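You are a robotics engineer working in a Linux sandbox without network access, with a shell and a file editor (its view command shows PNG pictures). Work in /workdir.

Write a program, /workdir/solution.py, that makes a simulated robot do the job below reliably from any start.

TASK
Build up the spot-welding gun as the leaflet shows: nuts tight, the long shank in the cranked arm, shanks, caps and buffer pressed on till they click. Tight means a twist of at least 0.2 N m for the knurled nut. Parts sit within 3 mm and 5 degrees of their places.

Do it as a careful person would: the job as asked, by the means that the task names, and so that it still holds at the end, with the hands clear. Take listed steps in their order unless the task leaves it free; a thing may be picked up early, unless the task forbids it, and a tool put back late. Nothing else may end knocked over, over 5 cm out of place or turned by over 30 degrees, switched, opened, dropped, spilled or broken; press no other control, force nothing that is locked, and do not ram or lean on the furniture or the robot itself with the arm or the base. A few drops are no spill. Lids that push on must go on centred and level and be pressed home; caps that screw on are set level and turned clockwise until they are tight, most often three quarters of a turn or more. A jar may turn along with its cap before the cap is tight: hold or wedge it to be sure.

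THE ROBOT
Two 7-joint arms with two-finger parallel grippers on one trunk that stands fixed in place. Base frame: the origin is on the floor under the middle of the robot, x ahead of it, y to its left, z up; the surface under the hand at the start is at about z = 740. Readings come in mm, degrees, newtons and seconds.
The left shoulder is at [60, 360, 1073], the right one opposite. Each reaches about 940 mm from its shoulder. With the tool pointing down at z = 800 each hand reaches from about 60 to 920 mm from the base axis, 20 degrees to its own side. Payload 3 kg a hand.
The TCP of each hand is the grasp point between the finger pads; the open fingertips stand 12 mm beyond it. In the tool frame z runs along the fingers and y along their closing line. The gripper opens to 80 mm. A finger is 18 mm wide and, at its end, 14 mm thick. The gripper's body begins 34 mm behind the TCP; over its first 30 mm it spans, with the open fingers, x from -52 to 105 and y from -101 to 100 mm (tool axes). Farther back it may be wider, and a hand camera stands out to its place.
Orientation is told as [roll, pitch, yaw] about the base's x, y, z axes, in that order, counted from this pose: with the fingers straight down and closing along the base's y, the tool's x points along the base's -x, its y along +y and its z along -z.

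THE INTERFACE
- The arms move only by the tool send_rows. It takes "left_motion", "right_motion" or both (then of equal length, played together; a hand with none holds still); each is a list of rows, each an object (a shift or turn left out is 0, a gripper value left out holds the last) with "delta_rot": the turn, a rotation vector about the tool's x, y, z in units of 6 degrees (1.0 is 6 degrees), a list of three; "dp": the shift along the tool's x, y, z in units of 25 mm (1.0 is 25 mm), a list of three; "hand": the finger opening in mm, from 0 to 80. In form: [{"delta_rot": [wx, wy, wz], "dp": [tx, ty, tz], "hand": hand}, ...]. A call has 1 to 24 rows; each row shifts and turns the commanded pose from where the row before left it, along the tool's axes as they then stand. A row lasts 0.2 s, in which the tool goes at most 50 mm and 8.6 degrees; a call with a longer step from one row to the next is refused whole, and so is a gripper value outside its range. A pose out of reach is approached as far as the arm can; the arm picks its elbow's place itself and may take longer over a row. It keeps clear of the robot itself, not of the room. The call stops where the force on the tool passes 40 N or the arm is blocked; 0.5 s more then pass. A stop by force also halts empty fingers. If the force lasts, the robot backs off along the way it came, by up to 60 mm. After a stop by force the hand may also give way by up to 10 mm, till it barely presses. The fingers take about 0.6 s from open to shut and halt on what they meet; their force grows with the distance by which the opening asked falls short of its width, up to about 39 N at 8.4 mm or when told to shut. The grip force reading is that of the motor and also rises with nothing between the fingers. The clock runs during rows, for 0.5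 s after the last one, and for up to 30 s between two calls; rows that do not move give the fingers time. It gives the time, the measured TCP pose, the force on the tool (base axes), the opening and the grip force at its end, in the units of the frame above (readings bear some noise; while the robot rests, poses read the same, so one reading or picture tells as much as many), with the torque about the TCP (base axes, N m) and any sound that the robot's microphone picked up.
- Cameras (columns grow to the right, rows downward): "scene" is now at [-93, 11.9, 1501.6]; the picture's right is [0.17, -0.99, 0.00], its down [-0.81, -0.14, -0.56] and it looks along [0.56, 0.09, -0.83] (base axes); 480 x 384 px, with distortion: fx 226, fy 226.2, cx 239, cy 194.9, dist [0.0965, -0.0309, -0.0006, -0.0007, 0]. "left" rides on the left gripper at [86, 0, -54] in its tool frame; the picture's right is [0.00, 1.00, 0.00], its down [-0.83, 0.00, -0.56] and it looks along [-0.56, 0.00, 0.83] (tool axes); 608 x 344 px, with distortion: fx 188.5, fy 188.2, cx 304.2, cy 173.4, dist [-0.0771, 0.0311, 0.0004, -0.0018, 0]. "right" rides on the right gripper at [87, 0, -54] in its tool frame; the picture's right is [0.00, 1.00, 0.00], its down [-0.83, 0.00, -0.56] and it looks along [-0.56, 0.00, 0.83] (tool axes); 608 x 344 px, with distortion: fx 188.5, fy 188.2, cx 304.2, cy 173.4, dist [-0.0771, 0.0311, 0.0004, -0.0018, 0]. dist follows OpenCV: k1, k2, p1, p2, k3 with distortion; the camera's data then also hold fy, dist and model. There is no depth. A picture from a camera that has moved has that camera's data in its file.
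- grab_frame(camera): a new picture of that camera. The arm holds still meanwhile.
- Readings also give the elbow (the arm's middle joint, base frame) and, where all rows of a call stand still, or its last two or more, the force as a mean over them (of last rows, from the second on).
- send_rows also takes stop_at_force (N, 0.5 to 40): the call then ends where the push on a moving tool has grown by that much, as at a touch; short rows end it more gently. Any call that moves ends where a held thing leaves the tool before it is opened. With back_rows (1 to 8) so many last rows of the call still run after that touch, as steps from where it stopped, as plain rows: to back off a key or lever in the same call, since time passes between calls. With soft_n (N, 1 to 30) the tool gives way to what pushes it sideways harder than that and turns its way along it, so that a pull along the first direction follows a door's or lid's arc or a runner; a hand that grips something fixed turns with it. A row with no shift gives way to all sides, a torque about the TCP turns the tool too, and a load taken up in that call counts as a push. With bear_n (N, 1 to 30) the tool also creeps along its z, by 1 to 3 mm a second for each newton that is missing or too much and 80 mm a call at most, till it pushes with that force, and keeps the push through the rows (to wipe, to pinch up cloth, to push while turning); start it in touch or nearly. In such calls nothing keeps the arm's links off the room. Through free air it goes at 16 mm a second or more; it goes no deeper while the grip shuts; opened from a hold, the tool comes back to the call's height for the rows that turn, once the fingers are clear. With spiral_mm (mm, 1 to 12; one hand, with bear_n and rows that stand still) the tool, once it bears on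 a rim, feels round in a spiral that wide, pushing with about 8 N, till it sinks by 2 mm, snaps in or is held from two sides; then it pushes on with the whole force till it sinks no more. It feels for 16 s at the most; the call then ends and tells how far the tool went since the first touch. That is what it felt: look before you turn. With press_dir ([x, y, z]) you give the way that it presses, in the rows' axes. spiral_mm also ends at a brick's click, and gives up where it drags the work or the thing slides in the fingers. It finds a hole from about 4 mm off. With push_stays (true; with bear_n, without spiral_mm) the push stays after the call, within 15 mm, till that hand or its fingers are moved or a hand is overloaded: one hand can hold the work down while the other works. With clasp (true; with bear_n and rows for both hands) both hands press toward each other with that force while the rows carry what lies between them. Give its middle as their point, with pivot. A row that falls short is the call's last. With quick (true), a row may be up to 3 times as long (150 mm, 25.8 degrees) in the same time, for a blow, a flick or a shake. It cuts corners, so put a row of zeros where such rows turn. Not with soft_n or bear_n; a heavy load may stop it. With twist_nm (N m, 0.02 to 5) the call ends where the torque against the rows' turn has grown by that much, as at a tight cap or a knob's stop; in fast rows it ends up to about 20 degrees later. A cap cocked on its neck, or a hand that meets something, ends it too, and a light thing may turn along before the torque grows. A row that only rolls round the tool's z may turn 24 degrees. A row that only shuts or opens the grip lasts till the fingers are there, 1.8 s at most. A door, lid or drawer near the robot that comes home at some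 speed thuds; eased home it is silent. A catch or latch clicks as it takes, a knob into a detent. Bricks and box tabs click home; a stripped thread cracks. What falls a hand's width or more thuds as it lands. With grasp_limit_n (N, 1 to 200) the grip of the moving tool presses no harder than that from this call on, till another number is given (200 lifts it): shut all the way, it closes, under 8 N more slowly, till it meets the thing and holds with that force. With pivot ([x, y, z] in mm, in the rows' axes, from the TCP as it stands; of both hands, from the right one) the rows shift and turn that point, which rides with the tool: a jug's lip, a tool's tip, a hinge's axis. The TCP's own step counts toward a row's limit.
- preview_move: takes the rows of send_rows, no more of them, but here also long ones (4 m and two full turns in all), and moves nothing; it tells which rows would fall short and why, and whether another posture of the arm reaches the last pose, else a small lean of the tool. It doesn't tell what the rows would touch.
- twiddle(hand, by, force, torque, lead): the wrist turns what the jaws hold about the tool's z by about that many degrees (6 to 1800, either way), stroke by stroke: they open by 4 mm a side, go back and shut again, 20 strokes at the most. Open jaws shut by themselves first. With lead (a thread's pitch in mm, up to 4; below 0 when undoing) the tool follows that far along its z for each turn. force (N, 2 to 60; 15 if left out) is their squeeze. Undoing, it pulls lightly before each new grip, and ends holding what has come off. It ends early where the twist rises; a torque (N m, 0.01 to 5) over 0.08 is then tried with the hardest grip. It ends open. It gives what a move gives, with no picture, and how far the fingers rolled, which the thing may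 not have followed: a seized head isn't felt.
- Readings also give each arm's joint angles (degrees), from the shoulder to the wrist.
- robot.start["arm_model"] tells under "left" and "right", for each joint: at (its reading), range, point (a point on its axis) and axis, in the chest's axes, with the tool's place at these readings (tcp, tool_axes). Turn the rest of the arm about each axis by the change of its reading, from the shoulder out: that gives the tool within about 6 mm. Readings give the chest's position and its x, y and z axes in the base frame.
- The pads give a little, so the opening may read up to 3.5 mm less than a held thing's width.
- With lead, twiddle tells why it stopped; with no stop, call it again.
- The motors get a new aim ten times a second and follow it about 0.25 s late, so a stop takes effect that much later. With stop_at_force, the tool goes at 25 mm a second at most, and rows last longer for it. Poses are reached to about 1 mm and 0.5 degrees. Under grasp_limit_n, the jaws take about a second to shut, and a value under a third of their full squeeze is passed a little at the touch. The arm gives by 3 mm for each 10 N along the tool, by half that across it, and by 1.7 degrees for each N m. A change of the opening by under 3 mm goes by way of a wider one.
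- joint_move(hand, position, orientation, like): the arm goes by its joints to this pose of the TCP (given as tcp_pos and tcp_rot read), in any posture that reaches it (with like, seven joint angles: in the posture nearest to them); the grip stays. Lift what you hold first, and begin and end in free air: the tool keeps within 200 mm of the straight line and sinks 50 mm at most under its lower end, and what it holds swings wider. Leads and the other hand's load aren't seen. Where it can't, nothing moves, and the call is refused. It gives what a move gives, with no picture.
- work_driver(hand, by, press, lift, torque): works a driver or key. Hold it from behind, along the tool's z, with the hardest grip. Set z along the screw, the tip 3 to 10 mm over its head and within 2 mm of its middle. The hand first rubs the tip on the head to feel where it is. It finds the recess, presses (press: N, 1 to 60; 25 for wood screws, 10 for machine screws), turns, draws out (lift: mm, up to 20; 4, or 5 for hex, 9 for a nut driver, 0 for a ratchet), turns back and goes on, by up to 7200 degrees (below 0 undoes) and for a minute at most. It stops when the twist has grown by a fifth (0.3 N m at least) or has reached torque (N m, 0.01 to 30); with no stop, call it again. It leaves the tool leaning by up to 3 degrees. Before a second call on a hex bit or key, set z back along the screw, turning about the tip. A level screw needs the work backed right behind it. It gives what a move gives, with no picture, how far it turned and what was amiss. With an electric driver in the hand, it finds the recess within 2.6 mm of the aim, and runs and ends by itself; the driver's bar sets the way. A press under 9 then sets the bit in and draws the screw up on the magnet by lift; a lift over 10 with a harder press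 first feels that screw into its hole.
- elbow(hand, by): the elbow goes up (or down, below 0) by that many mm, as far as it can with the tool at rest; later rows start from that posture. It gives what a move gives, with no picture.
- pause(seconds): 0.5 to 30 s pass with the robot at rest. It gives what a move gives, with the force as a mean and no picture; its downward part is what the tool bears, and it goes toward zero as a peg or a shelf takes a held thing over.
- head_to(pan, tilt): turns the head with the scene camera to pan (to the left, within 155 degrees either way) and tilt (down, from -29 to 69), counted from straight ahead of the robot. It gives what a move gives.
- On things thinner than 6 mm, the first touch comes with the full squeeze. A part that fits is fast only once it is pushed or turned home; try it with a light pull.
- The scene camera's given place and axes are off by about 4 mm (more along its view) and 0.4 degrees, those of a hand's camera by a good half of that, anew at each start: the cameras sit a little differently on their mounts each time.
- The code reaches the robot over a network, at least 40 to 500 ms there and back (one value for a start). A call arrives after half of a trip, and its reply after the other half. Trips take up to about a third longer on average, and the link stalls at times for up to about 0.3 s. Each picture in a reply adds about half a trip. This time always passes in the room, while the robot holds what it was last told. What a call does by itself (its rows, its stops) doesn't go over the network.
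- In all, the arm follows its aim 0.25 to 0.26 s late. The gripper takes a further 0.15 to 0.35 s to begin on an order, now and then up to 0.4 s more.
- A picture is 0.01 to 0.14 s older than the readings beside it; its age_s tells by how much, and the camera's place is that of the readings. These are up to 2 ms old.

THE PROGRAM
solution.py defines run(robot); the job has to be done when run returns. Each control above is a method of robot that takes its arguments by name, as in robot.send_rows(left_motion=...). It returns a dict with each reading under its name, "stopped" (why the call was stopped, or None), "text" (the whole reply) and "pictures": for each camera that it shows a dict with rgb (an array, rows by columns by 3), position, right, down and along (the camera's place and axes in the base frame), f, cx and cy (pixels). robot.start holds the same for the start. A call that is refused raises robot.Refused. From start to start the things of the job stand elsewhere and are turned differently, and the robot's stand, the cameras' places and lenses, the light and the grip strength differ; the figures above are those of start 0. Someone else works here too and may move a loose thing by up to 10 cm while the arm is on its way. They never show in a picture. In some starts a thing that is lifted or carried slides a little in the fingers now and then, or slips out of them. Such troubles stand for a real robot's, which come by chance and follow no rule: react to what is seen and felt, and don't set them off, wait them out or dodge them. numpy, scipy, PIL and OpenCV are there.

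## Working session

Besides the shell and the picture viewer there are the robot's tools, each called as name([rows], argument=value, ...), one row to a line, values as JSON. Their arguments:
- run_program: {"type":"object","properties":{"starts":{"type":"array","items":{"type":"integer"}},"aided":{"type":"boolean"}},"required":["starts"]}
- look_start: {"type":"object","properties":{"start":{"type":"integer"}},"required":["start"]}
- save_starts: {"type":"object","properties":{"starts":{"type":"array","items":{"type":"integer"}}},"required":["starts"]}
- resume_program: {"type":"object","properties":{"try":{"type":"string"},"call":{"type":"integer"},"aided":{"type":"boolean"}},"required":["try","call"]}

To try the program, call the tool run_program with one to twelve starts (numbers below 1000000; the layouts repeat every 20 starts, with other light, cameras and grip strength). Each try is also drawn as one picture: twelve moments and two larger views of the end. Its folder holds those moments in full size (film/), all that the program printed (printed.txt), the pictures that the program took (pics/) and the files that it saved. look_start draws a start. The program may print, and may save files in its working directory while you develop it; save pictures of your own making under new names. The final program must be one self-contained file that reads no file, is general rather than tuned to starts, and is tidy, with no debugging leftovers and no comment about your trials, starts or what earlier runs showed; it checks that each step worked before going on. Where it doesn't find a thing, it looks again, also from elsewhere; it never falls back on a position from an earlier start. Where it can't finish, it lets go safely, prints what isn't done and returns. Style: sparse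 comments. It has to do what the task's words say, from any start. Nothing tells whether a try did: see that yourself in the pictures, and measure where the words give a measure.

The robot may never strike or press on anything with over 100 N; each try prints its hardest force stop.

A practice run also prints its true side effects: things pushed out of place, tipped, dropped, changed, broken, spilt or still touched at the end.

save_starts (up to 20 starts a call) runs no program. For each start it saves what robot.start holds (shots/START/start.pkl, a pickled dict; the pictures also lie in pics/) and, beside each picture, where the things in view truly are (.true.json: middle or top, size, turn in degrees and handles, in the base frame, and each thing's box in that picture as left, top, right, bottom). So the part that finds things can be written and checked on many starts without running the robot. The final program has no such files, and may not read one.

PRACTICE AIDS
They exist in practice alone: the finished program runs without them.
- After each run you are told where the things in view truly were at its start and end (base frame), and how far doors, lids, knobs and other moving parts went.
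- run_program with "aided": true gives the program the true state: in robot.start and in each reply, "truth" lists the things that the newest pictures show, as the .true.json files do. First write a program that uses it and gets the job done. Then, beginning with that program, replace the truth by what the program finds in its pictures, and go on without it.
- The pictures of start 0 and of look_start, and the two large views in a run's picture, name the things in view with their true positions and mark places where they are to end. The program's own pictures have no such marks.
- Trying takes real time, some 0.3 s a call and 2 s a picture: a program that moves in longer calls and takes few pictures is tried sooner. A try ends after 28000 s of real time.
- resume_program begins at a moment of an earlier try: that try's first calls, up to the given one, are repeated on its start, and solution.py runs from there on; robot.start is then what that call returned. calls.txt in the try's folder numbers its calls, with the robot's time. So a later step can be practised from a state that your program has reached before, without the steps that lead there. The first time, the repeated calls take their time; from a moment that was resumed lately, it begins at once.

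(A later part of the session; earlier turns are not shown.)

```bash
cd /workdir && cat src/d_arm.py src/e_plan.py
```

```text
# ---------------------------------------------------------------- the arms

DOWN = turn(Y, 180)
FULL_GRIP = 200
CAMERA = np.array([86.0, 0, -54])
SIGHT = np.array([-0.37, 0, 0.93])


def tool_pose(position, yaw=0, pitch=0, roll=0):
    return shift(position) @ turn(Z, yaw) @ turn(X, roll) @ turn(Y, pitch) @ DOWN


@functools.cache
def hand_shape(gap):
    return Shape(finger_solids(gap) + HAND_BODY[:1])


@functools.cache
def hand_bulk(gap):
    return Bulk([(s, np.eye(4)) for s in (finger_solids(gap) if gap is not None else []) + HAND_BODY])


def eased(pose, step):
    """Poses along a way, slow at both ends and at most a step or 8 degrees apart."""
    probe = [pose(t) for t in np.linspace(0, 1, 9)]
    steps = [inv(a) @ b for a, b in zip(probe, probe[1:])]
    n = int(8 * max(max(norm(s[:3, 3]) / step, norm(rotvec(s)) / 8) for s in steps)) + 1
    shares = np.cumsum([0.5] + [1] * (n - 1) + [0.5]) / n if n > 1 else [1]
    return [pose(t) for t in shares]


def straight(A, B, step):
    return eased(lambda t: between(A, B, t), step)


class Arm:
    def __init__(self, robot, name, sounds):
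        self.robot, self.name, self.sounds = robot, name, sounds
        self.side = 1 if name == 'left' else -1
        self.shoulder = np.array(robot.start['chest position']) + (60, 360 * self.side, 0)
        self.mount, self.bias = np.eye(4), np.zeros(3)
        self.offsets = []
        self.balance = None
        self.parked = False
        self.load = None
        self.mishaps = []
        self.note(robot.start)
        self.aim, self.rest = self.pose, self.force

    def note(self, reply):
        self.reply = reply
        self.pose = shift(reply[self.name + '_tcp_pos'] + self.bias)
        self.pose[:3, :3] = Rotation.from_euler('xyz', reply[self.name + '_tcp_rot'], degrees=True).as_matrix() @ DOWN[:3, :3]
        self.gap = reply[self.name + '_finger_gap']
        self.force = np.array(reply[self.name + '_force'])
        self.joints = np.array(reply[self.name + '_joint angles'])
        self.sounds += re.findall('snap|pop', str(reply.get('heard')))
        return reply

    @property
    def lost_load(self):
        return self.load is not None and self.gap < self.load.width - 5

    @property
    def elbow_sag(self):
        """How far the elbow has swung out of the upright plane through shoulder and wrist."""
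        normal = unit(np.cross(Z, apply(self.pose, -207 * Z) - self.shoulder))
        return abs((self.reply[self.name + '_elbow'] - self.shoulder) @ normal)

    def rebase(self, offset, views):
        """Shifts this arm's readings, so that both arms agree on where things are."""
        self.bias = self.bias + offset
        self.aim, self.pose = shift(offset) @ self.aim, shift(offset) @ self.pose
        for view in views:
            view.T, view.tool = shift(offset) @ view.T, shift(offset) @ view.tool
            view.masks = [(shape, view.tool) for shape, _ in view.masks]

    def call(self, control, **arguments):
        self.note(getattr(self.robot, control)(hand=self.name, **arguments))
        self.aim = self.pose
        return self.reply

    def raise_elbow(self):
        with contextlib.suppress(self.robot.Refused):
            self.call('elbow', by=200)

    def posture(self, T):
        """With the elbow up: the wrist's distance from the shoulder, its level part, and the hand's bend and roll."""
        ahead, side, axis = T[:3, :3].T
        flange = T[:3, 3] - 207 * axis - self.shoulder
        forearm, rounds = flange * (1, 1, 0), []
        for _ in range(3):
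            back = forearm @ axis * axis - forearm
            back /= math.hypot(*back, 1e-6)
            x, y, z = (flange + 88 * back).tolist()
            distance, level = math.hypot(x, y, z), math.hypot(x, y, 1e-6)
            d = min(max(distance, 70), 719)
            dip = math.acos((d * d + 392.8 ** 2 - 326.6 ** 2) / (2 * d * 392.8)) + 0.211 - math.atan2(z, level)
            forearm = np.array([math.cos(dip) * x / level, math.cos(dip) * y / level, -math.sin(dip)])
            rounds.append((level, math.degrees(-forearm @ back)))
        return distance, *rounds[0], wrap(math.degrees(math.atan2(side @ back, ahead @ back)) + 45 * self.side) - 45 * self.side

    def strain(self, T):
        """0 for an easy pose, up to 1 at the limits of the arm; above 1 it is out of reach."""
        distance, level, bend, roll = self.posture(T)
        return max(0, (distance - 622) / 93, (290 - level) / 72, (8 - bend) / 22, (abs(roll + 45 * self.side) - 110) / 38)

    def awkwardness(self, T):
        """A cost for a rolled wrist, and for poses like those in which something went wrong before."""
        alike = sum(norm(T[:3, 3] - M[:3, 3]) < 20 and np.trace(T[:3, :3].T @ M[:3, :3]) > 2.8 for M in self.mishaps)
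        return 0.3 * (self.posture(T)[3] / 90) ** 2 + 3 * alike

    def polar(self, T):
        """Radius and heading from the shoulder, and the hand's yaw, counted so that the wrist can follow it."""
        d = T[:3, 3] - self.shoulder
        yaw = heading(T[:3, 1]) - 90
        return np.array([norm(d[:2]), heading(d), heading(d) + wrap(yaw - heading(d) + 45 * self.side) - 45 * self.side])

    def arc(self, A, B, inward=0):
        """The tool's poses on a swing about the shoulder, as a function of the share of the way."""
        a, b = self.polar(A), self.polar(B)
        A0, B0 = turn(Z, -a[2]) @ A, turn(Z, -b[2]) @ B

        def pose(t):
            radius, bearing, yaw = a + t * (b - a) - (inward * np.sin(np.pi * t), 0, 0)
            T = turn(Z, yaw) @ between(A0, B0, t)
            T[:2, 3] = apply(turn(Z, bearing), radius * X)[:2] + self.shoulder[:2]
            return T
        return pose

    def send(self, path, gap=None, **options):
        """Plays one row for each tool pose of the path, and tells whether the hand followed to the end."""
        for i in range(0, len(path), 24):
            rows = []
            for T in path[i:i + 24]:
                step = inv(self.aim) @ T
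                rows.append({'dp': (step[:3, 3] / 25).round(5).tolist(), 'delta_rot': (rotvec(step) / 6).round(5).tolist()})
                if gap is not None:
                    rows[-1]['hand'] = float(np.clip(gap, 0, 80))
                self.aim = T
            self.note(self.robot.send_rows(**{self.name + '_motion': rows}, **options))
            if self.reply['stopped'] or apart(self.aim, self.pose) > 16:
                self.aim = self.pose
                return False
        # Rows are relative, so the reckoned command has to be kept near the readings.
        if 'twist_nm' not in options:
            self.aim = between(self.aim, self.pose, 1 if apart(self.aim, self.pose) > 5 else 0.35)
        return True

    def line(self, goal, step=30, gap=None, **options):
        return self.send(straight(self.aim, goal, step), gap, **options)

    def nudge(self, offset, **options):
        return self.line(shift(offset) @ self.aim, **options)

    def inch(self, *offsets):
        """Makes a short step for each offset, rests, and gives the mean force at rest, less the tare."""
        path = [shift(offset) @ self.aim for offset in np.cumsum(offsets or [0 * Z], 0)]
        self.send(path + 2 * path[-1:])
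        return self.force - self.rest

    def tare(self):
        self.inch()
        self.rest = self.force

    def ease(self, within=2):
        """Gives way till it hardly pushes."""
        for _ in range(6):
            if norm(self.force - self.rest) > within:
                self.inch(np.clip(0.17 * (self.force - self.rest), -3, 3))

    def press(self, offset, force):
        """Creeps by the offset. Tells whether it met that force, or a click, on the way."""
        goal, direction, heard, push = self.pose[:3, 3] + offset, unit(offset), len(self.sounds), 0
        for _ in range(30):
            left = (goal - self.pose[:3, 3]) @ direction
            if left < 0.4:
                break
            push = -self.inch(min(left, 0.7 if push > 1.5 else 1.3) * direction) @ direction
            if push > force or self.sounds[heard:]:
                return True
        return False

    def squeeze(self, force, gap=0):
        self.send([self.aim] * 5, gap, grasp_limit_n=force)

    def feel(self, offset, force=5, pace=3):
        """Goes by the offset or up to a touch, and tells how much of the way is left. A touch has to recur to count."""
        goal = shift(offset) @ self.aim
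        for _ in range(4):
            before = self.pose[:3, 3]
            if self.line(goal, pace, stop_at_force=force):
                return 0
            left = (goal[:3, 3] - self.pose[:3, 3]) @ unit(np.asarray(offset, float))
            if left < 1.5 or norm(self.pose[:3, 3] - before) < 2:
                break
        return left

    def settle(self, goal, within=0.4, point=(0, 0, 0), axis=Z):
        """Steps on until the readings, not only the command, put the tool's point at the goal across the axis."""
        for _ in range(6):
            error, angle = apply(goal, point) - apply(self.pose, point), rotvec(goal @ inv(self.pose))
            if norm(error - 0.7 * (error @ axis) * axis) < within and norm(angle) < within:
                break
            self.line(shift(0.7 * error) @ turned_about(self.aim, apply(self.aim, point), angle, 0.7))

    def grip(self, gap):
        for _ in range(3):
            if self.send([self.aim] * 2, gap) or self.gap > gap - 2 > 0:
                break

    def look(self):
        pic = self.robot.grab_frame(camera=self.name)['pictures'][self.name]
        view = View({**pic, 'position': pic['position'] + self.bias}, self.mount)
        self.offsets.append(inv(view.given) @ self.pose)
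        # The camera's place is steadier than the tool's reading, so the tool's pose is taken from it.
        offset = shift(np.median([T[:3, 3] for T in self.offsets], 0))
        offset[:3, :3] = Rotation.from_matrix([T[:3, :3] for T in self.offsets]).mean().as_matrix()
        view.tool = view.given @ offset
        view.masks = [(hand_shape(round(self.gap) + 1), view.tool)]
        view.arm, view.balance = self, self.balance
        return view


# ---------------------------------------------------------------- the bench and the ways to take hold of things

def at(x, y, z, yaw=0):
    return shift(x, y, z) @ turn(Z, yaw)


def across(angle):
    return turn(Z, angle)[:3, 0]


# Where a part is pinched: the point, the closing line (None on a round part), the width there,
# how far the fingertips may go past the point, and a cost for the less handy ones.
HOLDS = {
    'straight arm': [((x, 0, 10), Y, 16, 7, abs(x + 63) / 6) for x in (-63, -53, -73, -85)],
    'clamp plate': [((x, 0, 5), Y, 24, 4, abs(x) / 12) for x in (0, -12, 12, -22, 22)] + [((0, 0, 5), X, 66, 4, 2)],
    'nut': [((0, 0, 10), None, 25.2, 6, 0), ((0, 0, 11.5), None, 25.2, 3, 2)],
    'buffer': [((0, 0, 11), None, 18, 7, 0), ((0, 0, 13), None, 18, 4, 1.5), ((0, 0, 5), None, 18, 4, 3)],
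    'washer': [((0, 0, 2.4), None, 34, 8, 0)],
    'sleeve': [((0, 0, 21), None, 19.6, 8, 0), ((0, 0, 25), None, 19.6, 4, 1.5)],
    'cranked arm': [((*CRANK_STUD, 30), across(a), 7.6, 5, abs(a - 116) / 40) for a in (116, 86, 146, 56, 176, 26)]
    + [((*s * across(151)[:2], 10), across(61), 37.4 - s / 8, 7, 3 + abs(s - 63) / 6) for s in (63, 56, 48)],
    'large bush': [((0, 0, 22), None, 30, 4, 0), ((0, 0, 5), None, 17.4, 4, 2)],
    'small bush': [((0, 0, 12), None, 20, 4, 0), ((0, 0, 2), None, 11.4, 3, 3)],
    'pin': [((0, 0, 33), None, 18, 4, 0)],
    'side plate': [((x, 0, 5), Y, 32, 4, abs(x) / 12) for x in (0, -12, 12, -24, 24)],
    'shunt': [((-87, 10.3, 7), across(46), 14, 5.5, 0), ((-76, 3.7, 7), across(70), 14, 5.5, 0.5),
              ((-94, 20.7, 7), across(22), 14, 5.5, 0.5)],
    'short shank': [((0, 0, 27), None, 16, 4, 0)],
    'long shank': [((0, 0, 33), None, 16, 4, 0)],
    'cap': [((0, 0, 11), None, 16, 4, 0)],
}
ROUND = {name for name, holds in HOLDS.items() if holds[0][1] is None}
# One that lies on its side can also be taken by its two ends.
for _name in ROUND - {'washer'}:
    _length = SHAPES[_name].points[:, 2].max()
    HOLDS[_name].append(((0, 0, _length / 2), Z, _length, 4, 3))
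TWO_WAY = {'clamp plate', 'side plate'}
# These tip in the fingers unless the hand stands square over them.
HEAVY = {'straight arm', 'cranked arm', 'shunt'}
# The tilts at which a part can lie, the handiest first.
RESTS = {'nut': (0, 90, 180), 'buffer': (0, 90, 180), 'sleeve': (0, 90), 'large bush': (0, 73, 180), 'small bush': (0, 67, 180),
         'pin': (0, 79, 180), 'short shank': (90,), 'long shank': (90,), 'cap': (90, 0, 180), 'clamp plate': (0, 90)}
# How far over its seat a part may be let go.
DROPS = {'washer': (0, 8, 14), 'sleeve': (0, 6), 'large bush': (3,), 'small bush': (3,)}
PITCHES = (0, 10, -10, 18, -18, 25, -25, 32, -31, 39, -36, 45, 52)


class Part:
    def __init__(self, name, pose):
        self.name, self.shape, self.pose = name, SHAPES[name], pose
        self.step = None
        self.just_found = self.strayed = False

    @property
    def centre(self):
        return apply(self.pose, self.shape.centre)

    @property
    def floor(self):
        return apply(self.pose, self.shape.points)[:, 2].min()

    @property
    def lying(self):
        return self.name in ROUND and abs(self.pose[2, 2]) < 0.8

    def overlaps(self, other):
        return any(b.shape.distance(apply(inv(b.pose) @ a.pose, [s.centre for s in a.shape.solids])).min() < 2
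                   for a, b in ((self, other), (other, self)))


@functools.cache
def part_bulk(name):
    return Bulk([(s, np.eye(4)) for s in SHAPES[name].solids])


class Bench:
    def __init__(self, gun, tray, leaflet):
        self.gun, self.tray, self.leaflet = gun, tray, leaflet
        self.outline, self.parts, self.step = None, [], None

    def things(self, without=None):
        fixed = [(GUN, self.gun), (TRAY, self.tray), (LEAFLET, self.leaflet)]
        return fixed + [(p.shape, p.pose) for p in self.parts if p is not without]

    def loose(self, name=None):
        return [p for p in self.parts if p.step is None and name in (None, p.name)]

    def fitted(self, name):
        return next(p for p in self.parts if p.step and p.name == name)

    def seat(self, step):
        T = (self.gun if step.host == 'gun' else self.fitted(step.host).pose) @ step.seat
        if step.name == 'shunt':
            terminal = apply(self.gun, (*STUDS['terminal'][:2], 55))
            T = at(*terminal, heading(apply(T, (*FAR_LUG, 0)) - terminal) - heading(FAR_LUG))
        return T

    def move_host(self, host, pose):
        host.pose = pose
        for part in self.parts:
            if part.step and part.step.host == host.name:
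                part.pose = self.seat(part.step)

    def obstacles(self, near, reach, without=None, above=0):
        """The solids within reach of a point that stand higher than a level."""
        placed = [(s, T) for shape, T in self.things(without) for s in shape.solids
< truncated lines 333-447 >
...ct(poses if bench.headroom(part) > -2.5 else [], HOLDS[part.name]):
        point, closing, width, past, _ = hold
        for tool in grip_poses(part, pose, apply(pose, point), closing):
            depth = min(past, (tool[2, 3] - ground - 0.7 - fingertip_drop(tool, width)) / -tool[2, 2])
            found += [Grip(arm, part, pose, hold, tool @ shift(0, 0, depth - 12), ground) for arm in arms]
    return sorted((g for g in found if g.cost < np.inf), key=lambda g: g.cost)


def hand_room(around, tool, gap, needed=1):
    """The hand's clearance at the pose and on its way down to it."""
    room = 25
    for height in (0, 12, 26, 45):
        if room >= needed:
            room = min(room, around.clearance(hand_bulk(round(gap)), shift(0, 0, height) @ tool))
    return room


def room_cost(around, floor, tool, width, slack):
    """The cost of the hand's nearness to other things, and the widest safe opening."""
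    best = np.inf, width + slack[-1]
    if hand_bulk(None).lowest(tool) > floor + 3:
        for extra in slack:
            cost = crowding(hand_room(around, tool, width + extra)) + (slack[0] - extra) / 6
            best = min(best, (cost, width + extra))
            if cost < 0.5:
                break
    return best


def fouls_part(grip):
    hand = hand_bulk(round(grip.width + 2) if grip.part.name in ROUND else None)
    return hand.clearance(part_bulk(grip.part.name), grip.held) < 0.3


def grip_room(around, grip):
    if fouls_part(grip):
        return np.inf
    cost, grip.opening = room_cost(around, grip.ground, grip.tool, grip.width, (14, 9, 5))
    return cost


def surroundings(bench, part):
    return bench.obstacles(part.centre, 260, part, bench.ground(part) + 1)


def with_eased(bench, part, options):
    """The grips, and with them the most promising ones shifted and leaned into what room there is."""
    around, starts = surroundings(bench, part), []

    def tightness(grip):
        if grip.cost == np.inf or hand_bulk(None).lowest(grip.tool) < grip.ground + 3 or fouls_part(grip):
            return np.inf
        return grip.cost + 2 * crowding(hand_room(around, grip.tool, grip.width + 6, -4), -np.inf)

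    for _, grip in cheapest((tightness(g), g) for g in options):
        if len(starts) < 10 and all(g.arm is not grip.arm or apart(g.tool, grip.tool) > 35 for g in starts):
            starts.append(grip)
    return sorted(options + [climb(tightness, g, Grip.varied, 120)[1] for g in starts], key=lambda g: g.cost)


def free_grips(bench, part, options):
    """The grips that have room, with their costs."""
    around = surroundings(bench, part)
    for grip in options:
        cost = grip.cost + grip_room(around, grip)
        if cost < np.inf:
            yield cost, grip


def best_way_in(grip, held, target, around):
    """The cost of bringing the held part to its place, the part's pose there, and how far over it to let go."""
    name, options, best = grip.part.name, [], (np.inf, None, 0)
    for spin in range(0, 360, 15) if name in ROUND else (0, 180) if name in TWO_WAY else (0,):
        tool = target @ turn(Z, spin) @ inv(held)
        lean = angle_between(tool[:3, 2], -Z)
        if lean < 70 and abs(tool[2, 1]) < 0.55:
            options.append((effort(grip.arm, tool) + (lean / 40) ** 2 + 6 * abs(tool[2, 1]) + grip.arm.awkwardness(tool), tool))
    for (cost, tool), drop in itertools.product(cheapest(options), DROPS.get(name, (0,))):
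        if cost + drop / 8 < best[0]:
            cost += drop / 8 + room_cost(around, BENCH_LEVEL, shift(0, 0, drop + 2) @ tool, grip.width, (7,))[0] / 2
            if cost < best[0]:
                best = cost, tool @ held, drop
    return best


def plan_direct(bench, part, options, target, bound=np.inf):
    """The cost of the best grip that both lifts the part and brings it to the target, and that grip."""
    here, there = surroundings(bench, part), bench.obstacles(target[:3, 3], 330, part)
    ways, best = {}, (bound, None)
    for grip in options:
        if grip.cost >= best[0]:
            break
        if grip.key not in ways:
            ways[grip.key] = best_way_in(grip, grip.held, target, there)[0]
        if grip.cost + ways[grip.key] < best[0]:
            best = least(best, (grip.cost + ways[grip.key] + grip_room(here, grip), grip))
    return best if best[1] else (np.inf, None)


LEANS = np.array([tool_pose((0, 0, 0), 0, pitch, roll) for pitch in range(-60, 61, 2) for roll in range(-24, 25, 6)])


def set_downs(name, width, held):
    """How the held part can be set on the bench: the cost, its pose when let go, and the pose it comes to rest in."""
    shape, poses, options = SHAPES[name], LEANS @ held, []
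    up = poses[:, 2, :3]
    rests = [(0, 0), (0, 180)] if name in TWO_WAY | {'washer', 'sleeve'} else [(0, RESTS.get(name, (0,))[0])]
    for rank, rest in rests + list(enumerate(RESTS.get(name, ())))[1:]:
        leeway = 2 if (name, rest) == ('pin', 0) else 18 if name in ROUND - {'washer'} and not rest % 180 else 32
        side = unit(up * (1, 1, 0) if name in ROUND else up * Y)
        wanted = np.sin(np.radians(rest)) * side + np.cos(np.radians(rest)) * Z
        off = np.degrees(np.arccos(np.clip((up * wanted).sum(1), -1, 1)))
        costs = 9 * rank + (off / 12) ** 2 + 2 * (1 + LEANS[:, 2, 2]) + 3 * abs(LEANS[:, 2, 1])
        for k in sorted(np.flatnonzero(off <= leeway), key=costs.__getitem__):
            if options and costs[k] > options[0][0]:
                break
            T = on_bench(shape, shift(-apply(poses[k], shape.centre)) @ poses[k])
            body, fingers = (hand_bulk(gap).lowest(T @ inv(held)) - BENCH_LEVEL for gap in (None, round(width + 8)))
            lift = 0 if body > 3.5 and fingers > 0.3 else max(6 - body, 3 - fingers)
            # A small part that is to fall on its side anyway may be let go from a little higher.
            if lift <= (14 if name in ROUND and rest % 180 else 0):
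                fallen = turned_about(T, apply(T, shape.centre), unit(np.cross(T[:3, :3] @ wanted[k], Z)), off[k])
                cost = costs[k] + crowding(body + lift) / 2 + lift / 2
                options = cheapest(options + [(cost, shift(0, 0, lift) @ T, on_bench(shape, fallen))], 1)
    return options


def free_spots(bench, arms, part, near):
    P = level_grid(200, 900, -600, 800, BENCH_LEVEL + 4, 25).reshape(-1, 3)
    room = np.min([shape.distance(apply(inv(T), P)) for shape, T in bench.things(part) + [(GUN_SPACE, bench.gun)]]
                  + [-bench.outline.distance(P)], 0)
    need = min(part.shape.radius, 50) + 22
    options = [(sum(min(effort(arm, tool_pose(p)), 4) for arm in arms) + norm(p - near) / 250 + 4 * need / r, p)
               for p, r in zip(P, room) if r > need]
    spots = []
    for _, p in cheapest(options):
        if all(norm(p - q) > 45 for q in spots):
            spots.append(p)
    return [p * (1, 1, 0) for p in spots]


def best_set_down(bench, arms, grip, held, target, onward):
    """A free spot for the held part: the cost, its pose when let go and at rest. onward() rates the pose at rest."""
    part, options = grip.part, []
    around = bench.obstacles(target[:3, 3], 2000, part)
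    for cost, T, rest in set_downs(part.name, grip.width, held):
        for rank, spot in enumerate(free_spots(bench, arms, part, target[:3, 3])):
            placings = [at(*spot, yaw) for yaw in range(0, 360, 30)]
            placings = cheapest((effort(grip.arm, S @ T @ inv(held)) + grip.arm.awkwardness(S @ T @ inv(held)), S) for S in placings)
            roomy = [(c, S) for c, S in placings if bench.margin(part, S @ T) > 18 and around.clearance(part_bulk(part.name), S @ T) > 15
                     and around.clearance(hand_bulk(round(grip.width + 14)), S @ T @ inv(held)) > 8]
            for c, S in roomy[:1] if part.name in ROUND and rest[2, 2] > 0.9 else roomy[::3]:
                with bench.supposing(part, S @ rest):
                    options.append((cost + c + rank / 10 + onward(), S @ T, S @ rest))
            if len(cheapest(options)) >= 4 or len(options) > 24:
                break
    return least((np.inf, None, None), *options)


def anywhere(bench, arms, grip):
    """A pose for the held part on a free spot, with the hand upright."""
    tools = [tool_pose(spot, yaw) for spot in free_spots(bench, arms, grip.part, grip.arm.pose[:3, 3])[:5] for yaw in range(0, 360, 30)]
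    around = bench.obstacles(tools[0][:3, 3], 2000, grip.part)
    poses = [on_bench(grip.part.shape, tool @ grip.held) for tool in tools]
    return min(poses, key=lambda T: effort(grip.arm, T @ inv(grip.held)) + max(0, 12 - bench.margin(grip.part, T))
               + max(0, 12 - around.clearance(part_bulk(grip.part.name), T))
               + max(0, 8 - around.clearance(hand_bulk(round(grip.width + 14)), T @ inv(grip.held))))


def grip_cost(bench, arms, part):
    return min([cost for cost, _ in itertools.islice(free_grips(bench, part, grips(bench, arms, part)), 6)] + [np.inf])


def onward_cost(bench, arms, part, target):
    """What it takes to go on from where the part lies; a round one may have to be turned over first."""
    cost = plan_direct(bench, part, grips(bench, arms, part), target, 20)[0]
    return min(cost, 14 + grip_cost(bench, arms, part)) if part.name in ROUND and part.pose[2, 2] < 0.8 else cost


def plan_relay(bench, arms, part, options, target):
    """The cost of the best grip for setting the part down the right way up and in easier reach, and that grip."""
    seen, plans = {}, []
    for cost, grip in free_grips(bench, part, options):
        if grip.key not in seen:
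            seen[grip.key] = set_downs(part.name, grip.width, grip.held)
        plans += [(cost + way[0], cost, grip) for way in seen[grip.key]]
    for _, cost, grip in cheapest(plans, 3):
        cost += best_set_down(bench, arms, grip, grip.held, target, lambda: onward_cost(bench, arms, part, target))[0]
        if cost < np.inf:
            return cost, grip
    return np.inf, None


def presses_on(part):
    """The costs and poses of a shut hand that presses on top of the part."""
    for rank, point in enumerate([part.shape.centre] if part.name in ROUND else [hold[0] for hold in HOLDS[part.name][-5:]]):
        over = apply(part.pose, point) + 200 * Z
        top = over[2] - min(s.entry(apply(inv(part.pose), over), -part.pose[2:3, :3])[0] for s in part.shape.solids)
        for yaw, pitch in itertools.product(range(0, 360, 15), (0, 12, -12, 22, -22, 32)):
            tool = tool_pose((*over[:2], top + 9 * abs(np.sin(np.radians(pitch)))), yaw, pitch) @ shift(0, 0, -12)
            yield (pitch / 20) ** 2 + rank / 2, tool


def pushes_on(part, way):
    """The costs and poses of a shut hand that stands behind a small part to push it that way."""
    P = apply(part.pose, part.shape.points) - part.centre
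    for yaw, pitch, height in itertools.product(range(0, 360, 15), (0, 15, -15), (-0.6, 0, 0.5) if part.name in ROUND else ()):
        tool = tool_pose(part.centre + height * P[:, 2].max() * Z, way + yaw, pitch) @ shift(0, 0, -12)
        fingers = np.array([(x, y, z) for x in (-9, 9) for y in (-15, 15) for z in (4, 12)]) @ tool[:3, :3].T + 12 * -tool[:3, 2]
        back = (fingers @ across(way)).max() - (P @ across(way)).min() + 2.5
        if tool[2, 3] + 12 * tool[2, 2] - fingertip_drop(tool, 0) > part.floor + 1.5:
            yield 2 + (wrap(yaw, 90) / 25) ** 2 + (pitch / 20) ** 2 + 3 * max(height, 0), shift(-back * across(way)) @ tool


def slides(bench, part, way, around):
    """How far the part can slide that way, and the shift to where it comes to rest, which may be on a lower level."""
    bulk, drop = part_bulk(part.name), 0
    start = min(around(0).clearance(bulk, part.pose), 0.5)
    for length in range(5, 181, 5):
        move = shift(length * across(way) - drop * Z)
        if around(drop).clearance(bulk, move @ part.pose) < start - 1.2 or bench.margin(part, move @ part.pose) < 15:
            return
        if length in (15, 30, 45, 60, 90, 120, 150, 180):
            under = [level for level in bench.levels_under(apply(move, part.centre), part) if level < part.floor + 3]
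            fall = round(max(part.floor - max(under + [BENCH_LEVEL]), 0))
            if fall < 3 or around(fall).clearance(bulk, shift(length * across(way) - fall * Z) @ part.pose) > 0:
                yield length, fall * (fall >= 3)
                if fall >= 3 and part.name in ROUND:
                    return


def plan_drag(bench, arms, part):
    """For a part that lies too tight for the fingers: the cost, arm, tool pose and shift to slide it out by a fingertip,
    and whether that presses on its top."""
    around = functools.cache(lambda fall: bench.obstacles(part.centre, 420, part, part.floor - fall + 1))
    with bench.supposing(part, part.pose):
        samples = []
        for grip in grips(bench, arms, part, True):
            if len(samples) < 40 and not fouls_part(grip) and all(apart(grip.tool, other.tool) > 35 for other in samples):
                samples.append(grip)

    def tightness(move, fall):
        best = 22 - min(around(fall).clearance(part_bulk(part.name), move @ part.pose), 25) / 3
        for grip in samples:
            cost = grip.cost + min(min(effort(arm, move @ grip.tool) for arm in arms), 30) - effort(grip.arm, grip.tool)
            if cost < best:
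                best = min(best, cost + 1.5 * crowding(hand_room(around(fall), move @ grip.tool, grip.width + 9, -4), -np.inf))
        return best

    def usable(options):
        options = [(cost + effort(arm, tool) + arm.awkwardness(tool), arm, tool) for cost, tool in options for arm in arms]
        return cheapest((cost + room_cost(around(0), part.floor, tool, 0, (2,))[0] / 2, arm, tool) for cost, arm, tool in cheapest(options))

    on_top, now, ends = usable(presses_on(part)), tightness(np.eye(4), 0), []
    for way in heading(part.pose[:3, 2]) * part.lying + np.arange(0, 360, 22.5):
        for length, fall in slides(bench, part, way, around):
            cost = tightness(shift(length * across(way) - fall * Z), fall)
            if cost < now - 0.5:
                ends.append((cost + length / 50 + fall / 10, way, length))
    behind, best = functools.cache(lambda way: usable(pushes_on(part, way))), (np.inf,)
    for cost, way, length in cheapest(ends):
        if cost >= best[0]:
            break
        rolling = 8 * part.lying * abs(across(way + 90) @ part.pose[:3, 2]) + 2 * part.lying
        options = [(c + rolling, arm, tool, True) for c, arm, tool in on_top] + [(*o, False) for o in behind(way)]
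        for extra, arm, tool, pressing in cheapest(options):
            if cost + extra >= best[0]:
                break
            path = [shift(s * across(way)) @ tool for s in np.arange(length + 3, 0, -7)]
            if arm.strain(path[0]) < 1 and all(around(0).clearance(hand_bulk(2), T) > 1.2 for T in path):
                best = cost + extra, arm, tool, (length + 2.5 * (not pressing)) * across(way), pressing
    return best
```

```bash
cd /workdir && sed -n 95,232p src/e_plan.py
```

```text
        if step.name == 'shunt':
            terminal = apply(self.gun, (*STUDS['terminal'][:2], 55))
            T = at(*terminal, heading(apply(T, (*FAR_LUG, 0)) - terminal) - heading(FAR_LUG))
        return T

    def move_host(self, host, pose):
        host.pose = pose
        for part in self.parts:
            if part.step and part.step.host == host.name:
                part.pose = self.seat(part.step)

    def obstacles(self, near, reach, without=None, above=0):
        """The solids within reach of a point that stand higher than a level."""
        placed = [(s, T) for shape, T in self.things(without) for s in shape.solids
                  if norm(apply(T, s.centre) - near) < reach + s.radius and apply(T, s.points)[:, 2].max() > above]
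        return Bulk(placed or [(LEAFLET.solids[0], self.leaflet)])

    def ground(self, part):
        """The level that the fingers have to stay above; the tray's pegs leave room under a part."""
        on_tray = TRAY.solids[0].distance(apply(inv(self.tray), (*part.centre[:2], BENCH_LEVEL + 4)))[0] < 0
        return min(part.floor, BENCH_LEVEL + 8) if on_tray else part.floor

    def levels_under(self, point, without=None):
        """The heights of the surfaces that lie over and under the point."""
        levels = {BENCH_LEVEL}
        for shape, T in self.things(without):
            for solid in shape.solids if norm((apply(T, shape.centre) - point)[:2]) < shape.radius else []:
                top = apply(T, solid.points)[:, 2].max()
                if solid.distance(apply(inv(T), (*point[:2], top - 0.5)))[0] < 0:
                    levels.add(round(top, 1))
        return levels

    def headroom(self, part, things=None):
        """How well the part clears what overhangs it when it is lifted straight up."""
        floor, reach = part.floor, 50 + part.shape.radius
        over = [(s, T) for shape, T in things or self.things(part) for s in shape.solids
                if norm(apply(T, s.centre) - part.centre) < reach + s.radius and apply(T, s.points)[:, 2].min() > floor + 4]
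        return min(Bulk(over).clearance(part_bulk(part.name), shift(0, 0, h) @ part.pose) for h in (8, 20, 32, 45)) if over else 25

    def buries(self, point):
        """Whether the point lies inside a block of the gun; parts may well stand on its posts."""
        point = apply(inv(self.gun), point)
        return any(s.distance(point)[0] < 0 for s in GUN.solids if s.paint != 'steel' or s.radius > 35)

    def margin(self, part, T):
        """How far inside the bench's edges the part would be."""
        return -self.outline.distance(apply(T, part.shape.points)).max()

    @contextlib.contextmanager
    def supposing(self, part, pose):
        before, part.pose = part.pose, pose
        yield
        part.pose = before


def spun_to(pose, direction):
    """The pose of a round part, turned about its own axis till its y lies toward the direction."""
    return pose @ turn(Z, heading(direction @ pose[:3, :3]) - 90)


def on_bench(shape, T, level=BENCH_LEVEL):
    return shift(0, 0, level - apply(T, shape.points)[:, 2].min()) @ T


def crowding(clearance, needed=1.0):
    return np.inf if clearance < needed else 4 * (max(0, 9 - clearance) / 8) ** 2


def effort(arm, T):
    strain = arm.strain(T)
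    return np.inf if strain > 1 else 2 * strain ** 2 + 2 * strain ** 6


def fingertip_drop(tool, width):
    """How far the lowest corner of the fingers lies below the middle of their ends."""
    return 9 * abs(tool[2, 0]) + (width / 2 + 18) * abs(tool[2, 1])


class Grip:
    """One way to take a part: the tool's pose, the opening on the way in, and the part's pose in the tool."""

    def __init__(self, arm, part, pose, hold, tool, ground):
        self.arm, self.part, self.pose, self.hold, self.tool, self.ground = arm, part, pose, hold, tool, ground
        point, _, self.width, past, cost = hold
        self.cost, self.opening, self.quality = np.inf, None, None
        aside, _, ahead = (apply(pose, point) - tool[:3, 3]) @ tool[:3, :3]
        pitch, roll = np.degrees(np.arcsin(tool[2, :2]))
        lowest = tool[2, 3] + 12 * tool[2, 2] - fingertip_drop(tool, self.width)
        if abs(aside) < 5 and (2 if part.lying else -1) < 12 - ahead < past + 0.01 and lowest > ground + 0.69 and abs(roll) < 35:
            skew = min(angle_between(tool[:3, 2], -pose[:3, 2]) / 3, 4) if part.name in HEAVY else 0
            self.cost = (cost + skew + (pitch / 28) ** 2 + 0.3 * (pitch < -1) + abs(roll) / 8 + (aside / 4) ** 2
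                         + (past - 12 + ahead) / 4 + effort(arm, tool))
            if self.cost < np.inf:
                self.cost += arm.awkwardness(tool)

    def held(self):
        return inv(self.tool) @ (self.pose if self.hold[1] is not None else spun_to(self.pose, self.tool[:3, 1]))

    @property
    def key(self):
        return self.arm.name, (self.held * (20, 20, 20, 0.5)).round().astype(int).tobytes()

    def varied(self, v):
        point = apply(self.pose, self.hold[0])
        tool = turned_about(self.tool, point, self.tool[:3, 1], 4 * v[0]) @ shift(2 * v[1], 0, v[2])
        if self.hold[1] is None:
            tool = turned_about(tool, point, self.pose[:3, 2], 4 * v[3])
        return Grip(self.arm, self.part, self.pose, self.hold, tool, self.ground)


def grip_poses(part, pose, point, closing):
    """The tool's poses with its fingers on either side of the point."""
    if closing is None:
        level = spun_to(pose, np.cross(Z, pose[:3, 2] + 1e-3 * X))
        spins = [half + s for half in (0, 180) for s in (0, 6, -6, 11, -11, 17, -17)] if part.lying else range(0, 360, 15)
        lines = [level[:3, :3] @ across(90 + spin) for spin in spins]
    else:
        lines = [side * pose[:3, :3] @ closing for side in (1, -1)]
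    return [tool_pose(point, heading(line) - 90, pitch, np.degrees(np.arcsin(line[2])))
            for line in lines if abs(line[2]) < 0.57 for pitch in PITCHES]


def grips(bench, arms, part):
    """The grips within reach, the handiest first."""
    poses, ground, found = [part.pose], bench.ground(part), []
    if part.name == 'sleeve' and part.lying:
        poses.append(turned_about(part.pose, part.centre, Z, 180))
    for pose, hold in itertools.product(poses if bench.headroom(part) > -2.5 else [], HOLDS[part.name]):
        point, closing, width, past, _ = hold
        for tool in grip_poses(part, pose, apply(pose, point), closing):
            depth = min(past, (tool[2, 3] - ground - 0.7 - fingertip_drop(tool, width)) / -tool[2, 2])
            found += [Grip(arm, part, pose, hold, tool @ shift(0, 0, depth - 12), ground) for arm in arms]
    return sorted((g for g in found if g.cost < np.inf), key=lambda g: g.cost)


def hand_room(around, tool, gap, needed=1):
    """The hand's clearance at the pose and on its way down to it."""
```

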